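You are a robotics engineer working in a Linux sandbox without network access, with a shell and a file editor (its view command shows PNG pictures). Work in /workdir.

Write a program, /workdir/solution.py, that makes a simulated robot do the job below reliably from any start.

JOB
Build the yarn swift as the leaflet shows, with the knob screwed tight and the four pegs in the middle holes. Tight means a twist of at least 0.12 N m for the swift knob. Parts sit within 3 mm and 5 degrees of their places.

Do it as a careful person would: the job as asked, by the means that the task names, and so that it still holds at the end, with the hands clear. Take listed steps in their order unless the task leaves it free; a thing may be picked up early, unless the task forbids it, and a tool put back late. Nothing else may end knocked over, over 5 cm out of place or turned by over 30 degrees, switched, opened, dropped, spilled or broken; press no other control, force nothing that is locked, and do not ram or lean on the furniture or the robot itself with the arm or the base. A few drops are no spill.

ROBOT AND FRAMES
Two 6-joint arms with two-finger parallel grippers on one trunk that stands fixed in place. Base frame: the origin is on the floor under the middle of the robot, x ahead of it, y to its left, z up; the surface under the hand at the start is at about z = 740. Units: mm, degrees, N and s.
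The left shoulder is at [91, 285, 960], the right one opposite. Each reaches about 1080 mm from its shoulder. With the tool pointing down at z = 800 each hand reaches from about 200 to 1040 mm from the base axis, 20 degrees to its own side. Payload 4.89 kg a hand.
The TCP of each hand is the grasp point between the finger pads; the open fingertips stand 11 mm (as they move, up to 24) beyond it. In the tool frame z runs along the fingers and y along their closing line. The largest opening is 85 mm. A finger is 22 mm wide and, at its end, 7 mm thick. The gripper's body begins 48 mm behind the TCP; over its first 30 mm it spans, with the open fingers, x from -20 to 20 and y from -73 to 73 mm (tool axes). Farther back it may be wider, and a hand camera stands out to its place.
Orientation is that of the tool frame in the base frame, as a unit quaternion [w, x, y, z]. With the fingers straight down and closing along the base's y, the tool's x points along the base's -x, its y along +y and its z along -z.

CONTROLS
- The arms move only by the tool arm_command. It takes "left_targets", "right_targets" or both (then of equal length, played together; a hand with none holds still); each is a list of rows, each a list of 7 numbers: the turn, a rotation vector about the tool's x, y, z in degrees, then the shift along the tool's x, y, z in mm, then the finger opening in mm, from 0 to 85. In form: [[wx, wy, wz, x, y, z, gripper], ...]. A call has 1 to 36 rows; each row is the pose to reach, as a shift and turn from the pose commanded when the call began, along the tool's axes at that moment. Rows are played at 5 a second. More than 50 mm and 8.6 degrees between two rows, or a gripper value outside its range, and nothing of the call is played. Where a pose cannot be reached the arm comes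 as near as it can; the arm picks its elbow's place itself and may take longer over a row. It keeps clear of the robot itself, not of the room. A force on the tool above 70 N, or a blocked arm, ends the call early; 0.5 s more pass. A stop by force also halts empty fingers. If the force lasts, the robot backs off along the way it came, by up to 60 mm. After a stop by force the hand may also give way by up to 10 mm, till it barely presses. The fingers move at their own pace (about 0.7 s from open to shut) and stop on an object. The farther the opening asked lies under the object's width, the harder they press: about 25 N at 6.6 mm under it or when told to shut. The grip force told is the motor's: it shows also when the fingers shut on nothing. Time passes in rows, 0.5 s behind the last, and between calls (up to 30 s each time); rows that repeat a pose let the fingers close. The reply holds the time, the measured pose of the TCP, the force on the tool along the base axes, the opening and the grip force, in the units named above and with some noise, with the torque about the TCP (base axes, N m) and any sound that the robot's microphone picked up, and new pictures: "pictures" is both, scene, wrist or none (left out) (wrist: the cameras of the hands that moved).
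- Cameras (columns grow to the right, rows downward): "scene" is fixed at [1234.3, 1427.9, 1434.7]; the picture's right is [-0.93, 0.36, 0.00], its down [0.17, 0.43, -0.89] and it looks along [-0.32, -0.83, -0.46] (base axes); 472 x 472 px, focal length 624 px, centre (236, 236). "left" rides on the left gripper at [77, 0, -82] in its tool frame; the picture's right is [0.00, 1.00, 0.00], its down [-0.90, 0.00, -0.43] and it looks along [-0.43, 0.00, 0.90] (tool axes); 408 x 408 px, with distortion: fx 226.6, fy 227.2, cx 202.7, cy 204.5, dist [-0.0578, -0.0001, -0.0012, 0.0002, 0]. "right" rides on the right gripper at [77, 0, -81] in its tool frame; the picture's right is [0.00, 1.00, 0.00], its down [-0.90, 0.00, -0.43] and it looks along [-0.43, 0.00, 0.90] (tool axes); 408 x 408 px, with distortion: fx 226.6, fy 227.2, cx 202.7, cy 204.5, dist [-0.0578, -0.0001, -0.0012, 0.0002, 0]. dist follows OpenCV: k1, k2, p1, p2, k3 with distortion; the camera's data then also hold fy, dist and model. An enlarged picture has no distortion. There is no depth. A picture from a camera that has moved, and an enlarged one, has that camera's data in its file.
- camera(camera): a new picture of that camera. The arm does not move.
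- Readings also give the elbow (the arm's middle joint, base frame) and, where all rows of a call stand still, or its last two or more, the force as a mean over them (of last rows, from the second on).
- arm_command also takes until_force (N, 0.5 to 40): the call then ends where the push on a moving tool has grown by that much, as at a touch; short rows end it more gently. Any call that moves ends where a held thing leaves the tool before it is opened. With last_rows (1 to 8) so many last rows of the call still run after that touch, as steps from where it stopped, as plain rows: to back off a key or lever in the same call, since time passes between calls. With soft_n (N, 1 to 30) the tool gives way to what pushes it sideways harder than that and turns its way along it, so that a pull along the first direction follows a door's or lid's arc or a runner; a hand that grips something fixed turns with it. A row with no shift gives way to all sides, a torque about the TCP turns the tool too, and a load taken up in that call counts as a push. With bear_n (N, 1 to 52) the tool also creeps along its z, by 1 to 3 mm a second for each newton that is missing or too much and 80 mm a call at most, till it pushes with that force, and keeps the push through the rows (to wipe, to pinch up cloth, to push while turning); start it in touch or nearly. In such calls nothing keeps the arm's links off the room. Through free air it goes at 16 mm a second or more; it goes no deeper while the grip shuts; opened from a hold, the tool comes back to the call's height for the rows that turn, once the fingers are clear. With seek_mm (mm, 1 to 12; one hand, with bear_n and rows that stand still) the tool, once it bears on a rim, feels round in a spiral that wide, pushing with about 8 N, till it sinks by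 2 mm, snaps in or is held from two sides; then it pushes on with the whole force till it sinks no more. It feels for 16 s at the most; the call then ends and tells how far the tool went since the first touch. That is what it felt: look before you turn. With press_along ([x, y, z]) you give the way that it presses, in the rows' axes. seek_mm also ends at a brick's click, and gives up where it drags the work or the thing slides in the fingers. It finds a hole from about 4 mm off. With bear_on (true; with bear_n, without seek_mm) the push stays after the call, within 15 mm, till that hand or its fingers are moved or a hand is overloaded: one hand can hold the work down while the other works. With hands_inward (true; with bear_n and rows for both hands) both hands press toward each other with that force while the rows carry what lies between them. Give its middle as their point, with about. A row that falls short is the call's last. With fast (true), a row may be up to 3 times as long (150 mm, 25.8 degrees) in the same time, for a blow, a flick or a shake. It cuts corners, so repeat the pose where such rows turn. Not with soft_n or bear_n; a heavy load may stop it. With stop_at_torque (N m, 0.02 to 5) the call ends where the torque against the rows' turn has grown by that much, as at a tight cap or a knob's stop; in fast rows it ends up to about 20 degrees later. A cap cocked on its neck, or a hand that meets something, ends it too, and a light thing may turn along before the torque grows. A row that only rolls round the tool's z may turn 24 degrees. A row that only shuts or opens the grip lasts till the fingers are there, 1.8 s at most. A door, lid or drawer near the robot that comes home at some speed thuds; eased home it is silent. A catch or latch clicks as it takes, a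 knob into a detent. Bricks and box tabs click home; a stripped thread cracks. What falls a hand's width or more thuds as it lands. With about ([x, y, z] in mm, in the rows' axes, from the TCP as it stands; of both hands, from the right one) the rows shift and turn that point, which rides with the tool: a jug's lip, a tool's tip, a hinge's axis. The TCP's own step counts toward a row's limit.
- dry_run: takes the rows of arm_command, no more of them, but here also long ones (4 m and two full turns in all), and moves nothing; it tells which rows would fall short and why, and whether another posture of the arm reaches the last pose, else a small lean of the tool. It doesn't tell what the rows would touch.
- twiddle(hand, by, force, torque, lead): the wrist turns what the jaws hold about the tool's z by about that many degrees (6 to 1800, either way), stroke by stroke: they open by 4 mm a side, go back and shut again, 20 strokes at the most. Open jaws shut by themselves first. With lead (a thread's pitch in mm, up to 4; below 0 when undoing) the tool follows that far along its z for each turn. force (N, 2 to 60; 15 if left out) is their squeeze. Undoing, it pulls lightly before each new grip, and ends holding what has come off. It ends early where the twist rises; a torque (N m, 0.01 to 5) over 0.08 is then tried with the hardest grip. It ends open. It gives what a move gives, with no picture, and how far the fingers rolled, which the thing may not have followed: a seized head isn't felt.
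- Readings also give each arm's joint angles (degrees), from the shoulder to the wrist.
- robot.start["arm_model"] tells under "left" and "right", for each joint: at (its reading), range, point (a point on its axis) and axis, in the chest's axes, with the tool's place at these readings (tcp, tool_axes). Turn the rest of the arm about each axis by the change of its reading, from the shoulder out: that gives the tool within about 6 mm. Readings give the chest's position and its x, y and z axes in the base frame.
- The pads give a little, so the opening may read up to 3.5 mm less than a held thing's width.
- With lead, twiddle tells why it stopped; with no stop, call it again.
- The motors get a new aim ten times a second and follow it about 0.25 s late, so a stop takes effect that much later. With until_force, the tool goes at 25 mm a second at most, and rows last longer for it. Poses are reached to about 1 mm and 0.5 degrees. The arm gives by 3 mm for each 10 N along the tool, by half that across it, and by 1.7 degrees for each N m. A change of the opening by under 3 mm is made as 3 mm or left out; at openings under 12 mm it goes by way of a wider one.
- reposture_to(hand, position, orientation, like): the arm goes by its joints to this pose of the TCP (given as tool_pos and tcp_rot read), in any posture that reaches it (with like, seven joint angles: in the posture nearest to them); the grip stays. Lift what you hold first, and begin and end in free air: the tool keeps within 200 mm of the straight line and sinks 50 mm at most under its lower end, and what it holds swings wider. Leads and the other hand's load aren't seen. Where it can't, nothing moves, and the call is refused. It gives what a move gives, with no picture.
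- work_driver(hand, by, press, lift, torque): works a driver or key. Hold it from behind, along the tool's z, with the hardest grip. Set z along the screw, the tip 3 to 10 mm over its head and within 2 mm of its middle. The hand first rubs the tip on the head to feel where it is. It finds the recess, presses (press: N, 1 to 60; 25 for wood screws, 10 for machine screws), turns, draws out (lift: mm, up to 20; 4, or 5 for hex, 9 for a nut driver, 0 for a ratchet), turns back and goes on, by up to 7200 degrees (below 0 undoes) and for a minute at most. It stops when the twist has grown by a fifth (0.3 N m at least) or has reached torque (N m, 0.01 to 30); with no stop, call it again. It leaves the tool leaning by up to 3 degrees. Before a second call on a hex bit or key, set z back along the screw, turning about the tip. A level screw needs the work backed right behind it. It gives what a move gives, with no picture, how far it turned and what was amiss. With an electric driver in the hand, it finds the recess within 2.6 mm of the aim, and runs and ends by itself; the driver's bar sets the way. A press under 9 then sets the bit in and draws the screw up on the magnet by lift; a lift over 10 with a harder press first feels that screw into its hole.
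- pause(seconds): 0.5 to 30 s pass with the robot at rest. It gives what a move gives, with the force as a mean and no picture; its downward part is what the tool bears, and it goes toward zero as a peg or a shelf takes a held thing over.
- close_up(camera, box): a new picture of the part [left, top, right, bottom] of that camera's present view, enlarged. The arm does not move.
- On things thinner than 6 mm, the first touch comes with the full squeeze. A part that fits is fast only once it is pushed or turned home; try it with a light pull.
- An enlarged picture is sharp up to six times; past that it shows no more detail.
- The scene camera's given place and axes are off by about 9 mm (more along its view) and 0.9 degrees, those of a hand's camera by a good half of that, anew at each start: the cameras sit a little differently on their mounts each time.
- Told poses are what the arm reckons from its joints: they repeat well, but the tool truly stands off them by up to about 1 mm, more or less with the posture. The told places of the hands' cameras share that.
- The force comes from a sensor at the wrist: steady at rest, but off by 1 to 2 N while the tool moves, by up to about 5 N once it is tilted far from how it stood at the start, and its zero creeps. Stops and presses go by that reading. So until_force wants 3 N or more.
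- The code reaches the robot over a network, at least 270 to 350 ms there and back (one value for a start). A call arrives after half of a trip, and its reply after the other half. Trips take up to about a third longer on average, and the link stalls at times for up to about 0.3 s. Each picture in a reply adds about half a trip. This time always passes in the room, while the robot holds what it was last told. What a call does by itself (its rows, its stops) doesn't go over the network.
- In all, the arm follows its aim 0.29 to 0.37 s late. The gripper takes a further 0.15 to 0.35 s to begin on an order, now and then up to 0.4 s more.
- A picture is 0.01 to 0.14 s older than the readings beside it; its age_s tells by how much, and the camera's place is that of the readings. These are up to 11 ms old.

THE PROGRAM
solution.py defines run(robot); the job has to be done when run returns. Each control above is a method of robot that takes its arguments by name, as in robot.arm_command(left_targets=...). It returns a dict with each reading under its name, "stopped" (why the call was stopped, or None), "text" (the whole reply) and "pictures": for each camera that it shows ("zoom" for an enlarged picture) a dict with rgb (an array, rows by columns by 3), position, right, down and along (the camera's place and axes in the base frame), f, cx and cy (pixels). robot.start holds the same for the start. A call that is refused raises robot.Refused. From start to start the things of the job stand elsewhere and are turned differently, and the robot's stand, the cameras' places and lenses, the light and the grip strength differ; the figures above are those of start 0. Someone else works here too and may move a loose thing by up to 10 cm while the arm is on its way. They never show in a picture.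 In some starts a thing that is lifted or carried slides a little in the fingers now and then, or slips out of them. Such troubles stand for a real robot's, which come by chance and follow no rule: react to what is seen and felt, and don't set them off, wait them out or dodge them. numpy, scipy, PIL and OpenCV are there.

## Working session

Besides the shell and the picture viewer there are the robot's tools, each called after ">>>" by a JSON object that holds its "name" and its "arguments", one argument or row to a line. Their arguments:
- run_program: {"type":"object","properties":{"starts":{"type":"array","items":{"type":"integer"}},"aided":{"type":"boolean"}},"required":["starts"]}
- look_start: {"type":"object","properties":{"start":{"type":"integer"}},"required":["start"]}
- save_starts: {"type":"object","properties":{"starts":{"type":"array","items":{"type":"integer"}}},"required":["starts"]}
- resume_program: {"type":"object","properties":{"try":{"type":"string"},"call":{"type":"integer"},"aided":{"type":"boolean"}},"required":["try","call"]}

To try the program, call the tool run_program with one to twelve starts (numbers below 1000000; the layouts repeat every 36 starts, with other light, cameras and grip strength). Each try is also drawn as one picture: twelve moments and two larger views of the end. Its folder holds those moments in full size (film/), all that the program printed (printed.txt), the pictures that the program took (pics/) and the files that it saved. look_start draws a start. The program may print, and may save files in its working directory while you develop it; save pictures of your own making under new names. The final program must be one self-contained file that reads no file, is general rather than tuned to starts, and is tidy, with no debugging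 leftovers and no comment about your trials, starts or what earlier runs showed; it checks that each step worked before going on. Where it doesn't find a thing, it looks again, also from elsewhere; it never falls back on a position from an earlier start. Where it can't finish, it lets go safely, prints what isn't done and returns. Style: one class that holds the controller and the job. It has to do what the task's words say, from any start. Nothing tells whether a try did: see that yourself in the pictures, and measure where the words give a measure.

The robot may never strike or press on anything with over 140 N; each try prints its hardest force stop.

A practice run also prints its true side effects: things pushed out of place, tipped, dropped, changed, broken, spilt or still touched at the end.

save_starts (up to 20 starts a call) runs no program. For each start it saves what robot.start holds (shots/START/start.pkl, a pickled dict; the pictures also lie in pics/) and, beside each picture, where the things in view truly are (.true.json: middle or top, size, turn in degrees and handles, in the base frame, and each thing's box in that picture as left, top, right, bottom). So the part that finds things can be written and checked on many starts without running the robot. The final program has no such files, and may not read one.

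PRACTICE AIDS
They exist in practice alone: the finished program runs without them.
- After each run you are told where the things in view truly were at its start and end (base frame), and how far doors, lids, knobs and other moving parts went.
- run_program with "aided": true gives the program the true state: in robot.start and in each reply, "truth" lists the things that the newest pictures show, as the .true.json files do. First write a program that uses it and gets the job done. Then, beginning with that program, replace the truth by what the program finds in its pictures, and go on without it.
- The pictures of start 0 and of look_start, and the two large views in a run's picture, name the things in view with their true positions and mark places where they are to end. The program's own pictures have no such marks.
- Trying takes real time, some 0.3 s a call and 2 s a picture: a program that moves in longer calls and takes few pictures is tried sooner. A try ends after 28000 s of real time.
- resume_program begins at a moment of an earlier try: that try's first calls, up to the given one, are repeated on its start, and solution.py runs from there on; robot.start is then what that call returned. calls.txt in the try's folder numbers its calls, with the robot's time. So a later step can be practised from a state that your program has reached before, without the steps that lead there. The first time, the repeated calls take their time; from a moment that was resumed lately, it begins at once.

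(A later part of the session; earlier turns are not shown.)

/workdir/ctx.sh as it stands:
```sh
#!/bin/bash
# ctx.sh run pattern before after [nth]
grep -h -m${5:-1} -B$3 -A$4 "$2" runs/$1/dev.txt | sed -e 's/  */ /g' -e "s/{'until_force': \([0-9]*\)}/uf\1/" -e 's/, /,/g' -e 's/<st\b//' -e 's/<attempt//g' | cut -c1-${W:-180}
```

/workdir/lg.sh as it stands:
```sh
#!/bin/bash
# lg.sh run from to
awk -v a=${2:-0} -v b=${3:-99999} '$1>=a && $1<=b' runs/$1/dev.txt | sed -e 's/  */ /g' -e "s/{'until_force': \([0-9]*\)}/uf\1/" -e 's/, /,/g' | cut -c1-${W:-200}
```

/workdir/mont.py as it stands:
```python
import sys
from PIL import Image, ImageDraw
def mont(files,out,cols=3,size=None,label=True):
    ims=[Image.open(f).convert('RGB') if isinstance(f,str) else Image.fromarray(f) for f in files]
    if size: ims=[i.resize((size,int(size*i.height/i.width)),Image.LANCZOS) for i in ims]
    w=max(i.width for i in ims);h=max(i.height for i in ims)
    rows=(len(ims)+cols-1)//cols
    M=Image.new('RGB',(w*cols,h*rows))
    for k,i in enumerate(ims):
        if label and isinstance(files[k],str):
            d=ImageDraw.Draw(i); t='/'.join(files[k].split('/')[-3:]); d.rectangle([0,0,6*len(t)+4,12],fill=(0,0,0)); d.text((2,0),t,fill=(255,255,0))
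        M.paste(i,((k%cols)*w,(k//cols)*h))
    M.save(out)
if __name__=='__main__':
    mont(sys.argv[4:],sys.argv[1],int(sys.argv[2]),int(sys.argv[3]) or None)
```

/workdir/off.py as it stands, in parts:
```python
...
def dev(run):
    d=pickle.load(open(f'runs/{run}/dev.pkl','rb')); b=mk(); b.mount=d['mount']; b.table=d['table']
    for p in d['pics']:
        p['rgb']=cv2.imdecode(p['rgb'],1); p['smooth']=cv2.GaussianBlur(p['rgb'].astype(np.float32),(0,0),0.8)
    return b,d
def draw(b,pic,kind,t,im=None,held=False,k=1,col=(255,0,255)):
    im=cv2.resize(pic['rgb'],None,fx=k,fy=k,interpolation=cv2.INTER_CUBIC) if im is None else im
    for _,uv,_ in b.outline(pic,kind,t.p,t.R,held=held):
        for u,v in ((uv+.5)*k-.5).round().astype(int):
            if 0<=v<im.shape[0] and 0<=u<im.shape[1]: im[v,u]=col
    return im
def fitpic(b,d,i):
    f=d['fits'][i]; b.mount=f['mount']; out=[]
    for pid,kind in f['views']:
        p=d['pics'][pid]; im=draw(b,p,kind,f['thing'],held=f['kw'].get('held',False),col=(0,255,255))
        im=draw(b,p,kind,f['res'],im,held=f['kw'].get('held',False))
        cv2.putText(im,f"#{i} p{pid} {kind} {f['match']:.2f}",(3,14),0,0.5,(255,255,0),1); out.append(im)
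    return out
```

>>> {"name": "run_program", "arguments": {
  "starts": [36,37,38,39,40,41,15,17]
}}

```text
start 36: the program ran to its end; ended at 384 s after 191 calls; force stops 0; side effects: none; picture: runs/032_start36/film.png
truly, at the start (base frame, mm): swift base middle [832.0, 268.0, 780.0], turned -156.0 degrees; nylon bush middle [548.0, 175.0, 767.0], turned -131.0 degrees; swift arm middle [1105.0, 527.0, 758.0], turned -60.0 degrees; swift arm middle [1047.0, 493.0, 758.0], turned -60.0 degrees; brass collar middle [505.0, 125.0, 764.0], turned -131.0 degrees; swift peg middle [606.0, 135.0, 810.0], turned -131.0 degrees; swift peg middle [610.0, 70.0, 810.0], turned -131.0 degrees; swift peg middle [546.0, 65.0, 810.0], turned -131.0 degrees; swift peg middle [550.0, 1.0, 810.0], turned -131.0 degrees; swift knob middle [466.0, 79.0, 771.0], turned -131.0 degrees; swift peg board middle [550.0, 92.0, 750.0], turned -131.0 degrees
truly, at the end (base frame, mm): swift base middle [832.0, 268.0, 780.0], turned -156.0 degrees; nylon bush middle [833.0, 268.0, 779.0], turned -143.0 degrees; swift arm middle [832.0, 268.0, 795.0], turned -35.0 degrees; swift arm middle [832.0, 268.0, 795.0], turned -125.0 degrees; brass collar middle [505.0, 125.0, 764.0], turned -131.0 degrees; swift peg middle [606.0, 135.0, 810.0], turned -131.0 degrees; swift peg middle [610.0, 70.0, 810.0], turned -131.0 degrees; swift peg middle [546.0, 65.0, 810.0], turned -131.0 degrees; swift peg middle [550.0, 1.0, 810.0], turned -131.0 degrees; swift knob middle [466.0, 79.0, 771.0], turned -131.0 degrees; swift peg board middle [550.0, 92.0, 750.0], turned -131.0 degrees
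lower arm on the spindle: the lower arm has left the fingers
upper arm crosswise: the upper arm has left the fingers
The swift is built.

start 37: the program ran to its end; ended at 632 s after 306 calls; force stops 0; side effects: none; picture: runs/032_start37/film.png
truly, at the start (base frame, mm): swift base middle [869.0, 260.0, 780.0], turned -145.0 degrees; nylon bush middle [565.0, 165.0, 767.0], turned -131.0 degrees; swift arm middle [1114.0, 479.0, 758.0], turned -49.0 degrees; swift arm middle [1062.0, 435.0, 758.0], turned -49.0 degrees; brass collar middle [522.0, 115.0, 764.0], turned -131.0 degrees; swift peg middle [623.0, 124.0, 810.0], turned -131.0 degrees; swift peg middle [626.0, 60.0, 810.0], turned -131.0 degrees; swift peg middle [562.0, 54.0, 810.0], turned -131.0 degrees; swift peg middle [566.0, -10.0, 810.0], turned -131.0 degrees; swift knob middle [482.0, 70.0, 771.0], turned -131.0 degrees; swift peg board middle [566.0, 82.0, 750.0], turned -131.0 degrees
truly, at the end (base frame, mm): 
finding the parts: the views of the base do not agree
lower arm on the spindle: the lower arm has left the fingers
lower arm on the spindle: the lower arm is no longer where it was
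lower arm on the spindle: the lower arm is no longer where it was
lower arm on the spindle: the lower arm is no longer where it was
lower arm on the spindle: the lower arm is no longer where it was
lower arm on the spindle: the lower arm is no longer where it was
lower arm on the spindle: the lower arm is no longer where it was
lower arm on the spindle: the lower arm is no longer where it was
not done: lower arm on the spindle; upper arm crosswise; collar on the spindle; knob screwed tight; peg 1 in a middle hole; peg 2 in a middle hole; peg 3 in a middle hole; peg 4 in a middle hole

start 38: the program ran to its end; ended at 318 s after 147 calls; force stops 0; side effects: none; picture: runs/032_start38/film.png
truly, at the start (base frame, mm): swift base middle [868.0, 371.0, 780.0], turned -169.0 degrees; nylon bush middle [577.0, 217.0, 767.0], turned -137.0 degrees; swift arm middle [1060.0, 554.0, 758.0], turned -61.0 degrees; swift arm middle [1001.0, 522.0, 758.0], turned -61.0 degrees; brass collar middle [529.0, 172.0, 764.0], turned -137.0 degrees; swift peg middle [630.0, 171.0, 810.0], turned -137.0 degrees; swift peg middle [628.0, 107.0, 810.0], turned -137.0 degrees; swift peg middle [564.0, 108.0, 810.0], turned -137.0 degrees; swift peg middle [561.0, 44.0, 810.0], turned -137.0 degrees; swift knob middle [486.0, 131.0, 771.0], turned -137.0 degrees; swift peg board middle [570.0, 135.0, 750.0], turned -137.0 degrees
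truly, at the end (base frame, mm): swift base middle [859.0, 368.0, 780.0], turned -171.0 degrees; nylon bush middle [859.0, 368.0, 779.0], turned -145.0 degrees; swift arm middle [859.0, 368.0, 795.0], turned -53.0 degrees; swift arm middle [859.0, 368.0, 795.0], turned 37.0 degrees; brass collar middle [529.0, 172.0, 764.0], turned -137.0 degrees; swift peg middle [630.0, 171.0, 810.0], turned -137.0 degrees; swift peg middle [628.0, 107.0, 810.0], turned -137.0 degrees; swift peg middle [564.0, 108.0, 810.0], turned -137.0 degrees; swift peg middle [561.0, 44.0, 810.0], turned -137.0 degrees; swift knob middle [486.0, 131.0, 771.0], turned -137.0 degrees; swift peg board middle [570.0, 135.0, 750.0], turned -137.0 degrees
The swift is built.

start 39: the program ran to its end; ended at 581 s after 263 calls; force stops 0; side effects: none; picture: runs/032_start39/film.png
truly, at the start (base frame, mm): swift base middle [840.0, 234.0, 780.0], turned -113.0 degrees; nylon bush middle [623.0, 170.0, 767.0], turned -148.0 degrees; swift arm middle [1113.0, 487.0, 758.0], turned -53.0 degrees; swift arm middle [1059.0, 446.0, 758.0], turned -53.0 degrees; brass collar middle [567.0, 135.0, 764.0], turned -148.0 degrees; swift peg middle [666.0, 114.0, 810.0], turned -148.0 degrees; swift peg middle [651.0, 52.0, 810.0], turned -148.0 degrees; swift peg middle [588.0, 65.0, 810.0], turned -148.0 degrees; swift peg middle [573.0, 3.0, 810.0], turned -148.0 degrees; swift knob middle [516.0, 103.0, 771.0], turned -148.0 degrees; swift peg board middle [599.0, 90.0, 750.0], turned -148.0 degrees
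truly, at the end (base frame, mm): swift base middle [840.0, 234.0, 780.0], turned -113.0 degrees; nylon bush middle [841.0, 233.0, 779.0], turned -144.0 degrees; swift arm middle [841.0, 234.0, 795.0], turned -70.0 degrees; swift arm middle [841.0, 234.0, 795.0], turned 20.0 degrees; brass collar middle [567.0, 135.0, 764.0], turned -148.0 degrees; swift peg middle [666.0, 114.0, 810.0], turned -148.0 degrees; swift peg middle [651.0, 52.0, 810.0], turned -148.0 degrees; swift peg middle [588.0, 65.0, 810.0], turned -148.0 degrees; swift peg middle [573.0, 3.0, 810.0], turned -148.0 degrees; swift knob middle [516.0, 103.0, 771.0], turned -148.0 degrees; swift peg board middle [599.0, 90.0, 750.0], turned -148.0 degrees
lower arm on the spindle: the upper arm has left the fingers
lower arm on the spindle: the fingers met something beside the upper arm
lower arm on the spindle: the fingers met something beside the upper arm
lower arm on the spindle: the fingers met something beside the upper arm
lower arm on the spindle: the fingers met something beside the upper arm
The swift is built.

start 40: the program ran to its end; ended at 277 s after 147 calls; force stops 0; side effects: none; picture: runs/032_start40/film.png
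truly, at the start (base frame, mm): swift base middle [833.0, 256.0, 780.0], turned -124.0 degrees; nylon bush middle [581.0, 199.0, 767.0], turned -145.0 degrees; swift arm middle [1109.0, 540.0, 758.0], turned -36.0 degrees; swift arm middle [1069.0, 485.0, 758.0], turned -36.0 degrees; brass collar middle [527.0, 161.0, 764.0], turned -145.0 degrees; swift peg middle [627.0, 146.0, 810.0], turned -145.0 degrees; swift peg middle [616.0, 82.0, 810.0], turned -145.0 degrees; swift peg middle [552.0, 92.0, 810.0], turned -145.0 degrees; swift peg middle [541.0, 29.0, 810.0], turned -145.0 degrees; swift knob middle [478.0, 126.0, 771.0], turned -145.0 degrees; swift peg board middle [562.0, 118.0, 750.0], turned -145.0 degrees
truly, at the end (base frame, mm): swift base middle [833.0, 256.0, 780.0], turned -124.0 degrees; nylon bush middle [833.0, 256.0, 779.0], turned -140.0 degrees; swift arm middle [833.0, 256.0, 795.0], turned -35.0 degrees; swift arm middle [833.0, 256.0, 795.0], turned -125.0 degrees; brass collar middle [527.0, 161.0, 764.0], turned -145.0 degrees; swift peg middle [627.0, 146.0, 810.0], turned -145.0 degrees; swift peg middle [616.0, 82.0, 810.0], turned -145.0 degrees; swift peg middle [552.0, 92.0, 810.0], turned -145.0 degrees; swift peg middle [541.0, 29.0, 810.0], turned -145.0 degrees; swift knob middle [478.0, 126.0, 771.0], turned -145.0 degrees; swift peg board middle [562.0, 118.0, 750.0], turned -145.0 degrees
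upper arm crosswise: the upper arm has left the fingers
The swift is built.

start 41: the program ran to its end; ended at 428 s after 192 calls; force stops 0; side effects: none; picture: runs/032_start41/film.png
truly, at the start (base frame, mm): swift base middle [909.0, 347.0, 780.0], turned -142.0 degrees; nylon bush middle [613.0, 223.0, 767.0], turned -137.0 degrees; swift arm middle [1095.0, 545.0, 758.0], turned -43.0 degrees; swift arm middle [1049.0, 495.0, 758.0], turned -43.0 degrees; brass collar middle [565.0, 178.0, 764.0], turned -137.0 degrees; swift peg middle [666.0, 177.0, 810.0], turned -137.0 degrees; swift peg middle [663.0, 113.0, 810.0], turned -137.0 degrees; swift peg middle [599.0, 114.0, 810.0], turned -137.0 degrees; swift peg middle [596.0, 50.0, 810.0], turned -137.0 degrees; swift knob middle [521.0, 137.0, 771.0], turned -137.0 degrees; swift peg board middle [605.0, 141.0, 750.0], turned -137.0 degrees
truly, at the end (base frame, mm): swift base middle [909.0, 347.0, 780.0], turned -142.0 degrees; nylon bush middle [909.0, 347.0, 779.0], turned -142.0 degrees; swift arm middle [909.0, 346.0, 795.0], turned -20.0 degrees; swift arm middle [908.0, 347.0, 795.0], turned 70.0 degrees; brass collar middle [565.0, 178.0, 764.0], turned -137.0 degrees; swift peg middle [666.0, 177.0, 810.0], turned -137.0 degrees; swift peg middle [663.0, 113.0, 810.0], turned -137.0 degrees; swift peg middle [599.0, 114.0, 810.0], turned -137.0 degrees; swift peg middle [596.0, 50.0, 810.0], turned -137.0 degrees; swift knob middle [521.0, 137.0, 771.0], turned -137.0 degrees; swift peg board middle [605.0, 141.0, 750.0], turned -137.0 degrees
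lower arm on the spindle: the upper arm has left the fingers
upper arm crosswise: the upper arm has left the fingers
The swift is built.

start 15: the program ran to its end; ended at 356 s after 172 calls; force stops 0; side effects: none; picture: runs/032_start15/film.png
truly, at the start (base frame, mm): swift base middle [877.0, 302.0, 780.0], turned -134.0 degrees; nylon bush middle [589.0, 201.0, 767.0], turned -146.0 degrees; swift arm middle [1104.0, 528.0, 758.0], turned -49.0 degrees; swift arm middle [1052.0, 483.0, 758.0], turned -49.0 degrees; brass collar middle [535.0, 164.0, 764.0], turned -146.0 degrees; swift peg middle [634.0, 147.0, 810.0], turned -146.0 degrees; swift peg middle [621.0, 84.0, 810.0], turned -146.0 degrees; swift peg middle [558.0, 95.0, 810.0], turned -146.0 degrees; swift peg middle [545.0, 32.0, 810.0], turned -146.0 degrees; swift knob middle [485.0, 131.0, 771.0], turned -146.0 degrees; swift peg board middle [569.0, 121.0, 750.0], turned -146.0 degrees
truly, at the end (base frame, mm): swift base middle [877.0, 302.0, 780.0], turned -134.0 degrees; nylon bush middle [877.0, 302.0, 779.0], turned -142.0 degrees; swift arm middle [877.0, 302.0, 795.0], turned -25.0 degrees; swift arm middle [877.0, 302.0, 795.0], turned -115.0 degrees; brass collar middle [535.0, 164.0, 764.0], turned -146.0 degrees; swift peg middle [634.0, 147.0, 810.0], turned -146.0 degrees; swift peg middle [621.0, 84.0, 810.0], turned -146.0 degrees; swift peg middle [558.0, 95.0, 810.0], turned -146.0 degrees; swift peg middle [545.0, 32.0, 810.0], turned -146.0 degrees; swift knob middle [485.0, 131.0, 771.0], turned -146.0 degrees; swift peg board middle [569.0, 121.0, 750.0], turned -146.0 degrees
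upper arm crosswise: the upper arm has left the fingers
The swift is built.

start 17: the program ran to its end; ended at 210 s after 100 calls; force stops 0; side effects: none; picture: runs/032_start17/film.png
truly, at the start (base frame, mm): swift base middle [835.0, 410.0, 780.0], turned -104.0 degrees; nylon bush middle [493.0, 309.0, 767.0], turned -133.0 degrees; swift arm middle [1009.0, 655.0, 758.0], turned -49.0 degrees; swift arm middle [957.0, 610.0, 758.0], turned -49.0 degrees; brass collar middle [448.0, 260.0, 764.0], turned -133.0 degrees; swift peg middle [549.0, 267.0, 810.0], turned -133.0 degrees; swift peg middle [551.0, 202.0, 810.0], turned -133.0 degrees; swift peg middle [486.0, 199.0, 810.0], turned -133.0 degrees; swift peg middle [488.0, 135.0, 810.0], turned -133.0 degrees; swift knob middle [407.0, 216.0, 771.0], turned -133.0 degrees; swift peg board middle [491.0, 226.0, 750.0], turned -133.0 degrees
truly, at the end (base frame, mm): swift base middle [835.0, 410.0, 780.0], turned -104.0 degrees; nylon bush middle [835.0, 410.0, 779.0], turned -140.0 degrees; swift arm middle [835.0, 410.0, 795.0], turned -20.0 degrees; swift arm middle [835.0, 410.0, 795.0], turned -110.0 degrees; brass collar middle [448.0, 260.0, 764.0], turned -133.0 degrees; swift peg middle [549.0, 267.0, 810.0], turned -133.0 degrees; swift peg middle [551.0, 202.0, 810.0], turned -133.0 degrees; swift peg middle [486.0, 199.0, 810.0], turned -133.0 degrees; swift peg middle [488.0, 135.0, 810.0], turned -133.0 degrees; swift knob middle [407.0, 216.0, 771.0], turned -133.0 degrees; swift peg board middle [491.0, 226.0, 750.0], turned -133.0 degrees
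The swift is built.
```

```bash
cd /workdir && export OMP_NUM_THREADS=1 OPENBLAS_NUM_THREADS=1; ./lg.sh 031_start14 222 243 | cut -c1-200; grep -h "FAULT" runs/032_start3[789]/dev.txt; W=170 ./ctx.sh 032_start37 "no longer" 7 0;  W=170 ./ctx.sh 032_start39 "met some" 7 0; grep -h "check_spindle\|note_sw" runs/032_start38/dev.txt | grep spindle\' | cut -c1-120; python3 - <<'E'
from off import *
ims=[]
for s in (37,39):
    b,d=dev(f'032_start{s}')
    t0={37:150,39:100}[s]
    i=[i for i,f in enumerate(d['fits']) if f['who']=='take_arm' and (f['match']<0.7 if s==37 else True)][0 if s==37 else 1]
    p=d['fits'][i]['views'][0][0]
    q=[x for x in d['pics'][:p] if 'dist' in x][-1]
    ims+=[draw(b,q,'arm',d['fits'][i]['thing'])]+fitpic(b,d,i)+[d['pics'][p-1]['rgb']]
mont(ims,'tmp/a.png',3)
E
```

```text
 222.1 cmd draw_out<take_from_side<right_disc [765.2,176.3,811.9] [-167. 0. -2.] g 39.6 F [0.3,-0.3,-0.9] uf10 load [771.8 177.8 798.9] 
 227.3 cmd travel<look_down<open_mat [702.2,310.9,917.5] [-19. 0. 11.] g 39.6 F [0.2,0.0,0.2] load [693.3 314. 906.3] 
 232.4 cmd travel<look_down<open_mat [637.9,449.0,1025.3] [134. -0. 24.] g 39.6 F [1.0,-2.1,-1.6] load [ 646.1 440.5 1016.6] 
 234.2 cmd travel<look_down<open_mat [632.9,458.9,1033.2] [144. -0. 25.] g 39.6 F [1.4,-1.9,-1.5] load [ 642.6 452. 1024.7] 
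 242.0 pause [757.5,176.2,800.8] 0.0 None []
 282.1 FAULT drop lower arm [1020.  446.  800.]
 140.5 FAULT drop upper arm [1026.  422.  790.]
 318.4 cmd travel<look_down<overviews [775.8,378.3,1027.1] [24. 0. 25.] g 85.2 F [1.3,-1.6,-0.3] 
 322.6 cmd travel<look_down<overviews [829.3,500.5,1014.4] [145. -0. 25.] g 85.2 F [0.2,1.4,-1.5] 
 324.7 cmd travel<look_down<overviews [928.8,510.2,1012.8] [145. 0. 25.] g 85.2 F [0.4,1.5,-1.7] 
 328.8 cmd travel<look_down<free_place [857.6,431.0,1053.0] [140. -0. 25.] g 85.2 F [0.4,1.4,-1.8] 
 331.9 cmd set_fingers<take_arm<shift_arm [857.7,431.1,1052.9] [139. -0. 25.] g 46.0 F [0.1,1.6,-1.8] 
 334.7 cmd travel<take_arm<shift_arm [949.8,502.5,820.3] [134. 0. 35.] g 46.0 F [0.5,1.7,-2.1] 
 334.7 fit#178 take_arm [(62,'lower arm')] m0.45 n1 [1010.2 438.5 749. ] d [-0.3 -1. -0. ] [0. 0. 0.2]
 334.7 !!!!! RuntimeError('the lower arm is no longer where it was')
 182.7 cmd travel<look_down<overviews [1006.7,523.2,1011.6] [161. -0. 25.] g 85.1 F [1.0,0.9,-0.3] 
 187.7 cmd travel<look_down<free_place [841.0,406.2,1053.0] [138. -0. 25.] g 85.1 F [1.1,1.5,-1.0] 
 190.9 cmd set_fingers<take_arm<shift_arm [841.1,406.3,1053.0] [138. -0. 25.] g 46.5 F [1.2,1.5,-0.7] 
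 193.9 cmd travel<take_arm<shift_arm [993.5,451.3,812.1] [127. 0. 30.] g 46.5 F [0.7,1.6,-0.8] 
 193.9 fit#122 take_arm [(36,'upper arm')] m0.85 n4 [1019.3 417.5 742.7] d [-0.3 0.7 2.8] [ 0. 0. -0.]
 196.2 cmd settle<take<take [993.2,453.3,812.2] [127. 0. 30.] g 46.5 F [0.7,0.8,-0.8] 
 199.3 cmd take<take<take_arm [992.8,453.3,772.6] [126. -0. 30.] g 46.5 F [1.0,1.5,0.2] uf5 TOUCH 
 199.3 !!!!! RuntimeError('the fingers met something beside the upper arm')
  84.2 fit#124 check_spindle [(20, 'spindle')] m0.98 n1 [868.4 372.  740.3] d [-0.2 -0.2  0. ] [0. 0. 0.]
 101.1 fit#126 check_spindle [(22, 'spindle')] m0.81 n1 [868.1 371.9 740.3] d [-0.3 -0.1  0. ] [0. 0. 0.]
 197.2 fit#147 check_spindle [(38, 'spindle')] m0.96 n1 [868.1 372.  740.3] d [ 0. -0.  0.] [0. 0. 0.]
 267.2 fit#156 check_spindle [(44, 'spindle')] m0.78 n1 [861.1 368.4 740.3] d [-0.4  0.1  0. ] [0. 0. 0.]
```

View /workdir/tmp/a.png

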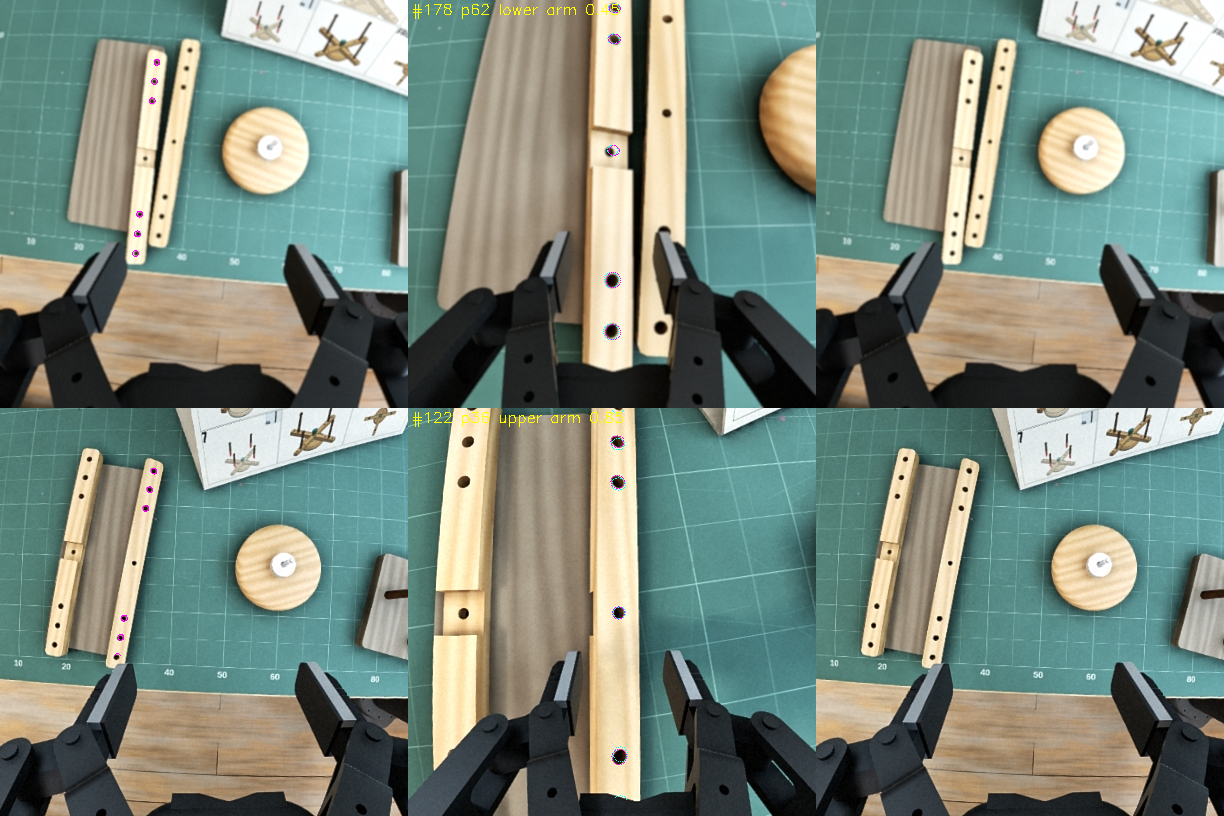

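```bash
cd /workdir; wc -l src/*.py; cat src/a_head.py
```

```text
    74 src/a_head.py
   509 src/b_sight.py
   266 src/c_move.py
   963 src/d_job.py
     4 src/e_run.py
    83 src/z_dev.py
  1899 total
"""Builds the yarn swift with the left hand and its camera. Units: mm, degrees, N."""
import itertools
from functools import partial
from types import SimpleNamespace as Record

import cv2
import numpy as np
from scipy import ndimage
from scipy.optimize import least_squares
from scipy.spatial.transform import Rotation

UP = np.array([0.0, 0.0, 1.0])


class SwiftBuilder:
    """Sight, motion and the steps of the leaflet.

    A thing is a record of its kind, place p and axes R. Its origin is the middle of its
    underside (of a peg: the middle of the ball). An attitude of the hand is (yaw, roll, lean);
    with a positive lean the fingers point toward the camera's side.
    """

    ARMS = ('lower arm', 'upper arm')
    HOLES = (-170, -135, -100, 100, 135, 170)
    BALL = [(9.5 * np.cos(a), 9.5 * np.sin(a)) for a in np.linspace(-1.5, 1.5, 17)]
    # Outlines: convex solids as lists of (radius, height), rims as (x, radius, height).
    SOLIDS = {
        'base': [[(74.6, 1.8), (76.15, 20.4), (74.6, 24.7)]],
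        'spindle': [[(4, 71.6), (4, 77.4), (2.95, 80)]],
        'peg': [BALL, [(6.5, -7), (7.9, -105.5)], [(4.5, -105.5), (4.5, -119), (3, -121.5)]],
        'fallen bush': [[(19.9, 0.2), (19.9, 13.8)]],
        'fallen collar': [[(12.85, 0.3), (12.85, 8.7)]],
        'seated peg': [BALL, [(6.5, -7), (7.9, -105.5)]],
        'fallen knob': [[(15.6, 9.5), (15.6, 21.5)], [(9.9, 0), (9.9, 9.5)]],
    }
    RIMS = {
        'bush': [(0, 19.9, 13.8), (0, 4.25, 13.2)],
        'collar': [(0, 12.85, 8.6), (0, 4.25, 8)],
        'knob': [(0, 15, 20.5)],
        'fallen bush': [(0, 19.9, 13.8), (0, 4.25, 13.2)],
        'fallen collar': [(0, 12.85, 8.6), (0, 4.25, 8)],
        'fallen knob': [(0, 15, 21.5), (0, 9.85, 0), (0, 4.2, 0)],
        'arm': [(x, 5.2, 18) for x in HOLES],
        'lower arm': [(x, 5.2, 18) for x in HOLES] + [(0, 4.3, 9)],
        'upper arm': [(x, 5.2, 18) for x in HOLES] + [(0, 4.3, 18)],
    }
    # Length, width and height of each part, and where its underside belongs over the table.
    SIZE = {'base': (152, 152, 32), 'bush': (40, 40, 14), 'collar': (26, 26, 9),
            'knob': (32, 32, 22), 'lower arm': (380, 32, 18), 'upper arm': (380, 32, 18),
            'peg': (19, 19, 0), 'spindle': (8, 8, 80)}
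    SEAT = {'bush': 32, 'lower arm': 46, 'upper arm': 46, 'collar': 64, 'knob': 73}
    SPINDLE = 80
    SHOULDER, TIP = 105.5, 121.5    # of a peg, under the middle of its ball
    SUPPORTS = (20, 0, 9, 32)       # peg board, table, arm board, base
    PITCH, TIGHT = 1.25, 0.2        # the knob's thread, and the twist to give it
    AWKWARD = 25                    # the cost from which on the base had better stand elsewhere
    TRIES = 8

    def __init__(self, robot):
        self.robot = robot
        self.reading = robot.start
        self.shoulder = np.array(robot.start['chest position']) + robot.start['arm_model']['left']['point'][0]
        self.opening = 85.0
        self.mount = np.zeros(6)    # shift and turn of the camera against its told place
        self.table = 740.0
        self.base = None
        self.held = None            # the load, in the tool frame
        self.taken_at = None        # the pose of the hand where it took the load
        self.loose = {}             # parts that wait, where they were last seen
        self.pegs = []              # pegs that stand in their board
        self.built = {}             # parts on the spindle
        self.seated = {}            # pegs in the arms, by (arm, side)
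        self.leaflet = np.zeros((0, 3))
        self.bumps = []             # where the fingertips met something unforeseen
```

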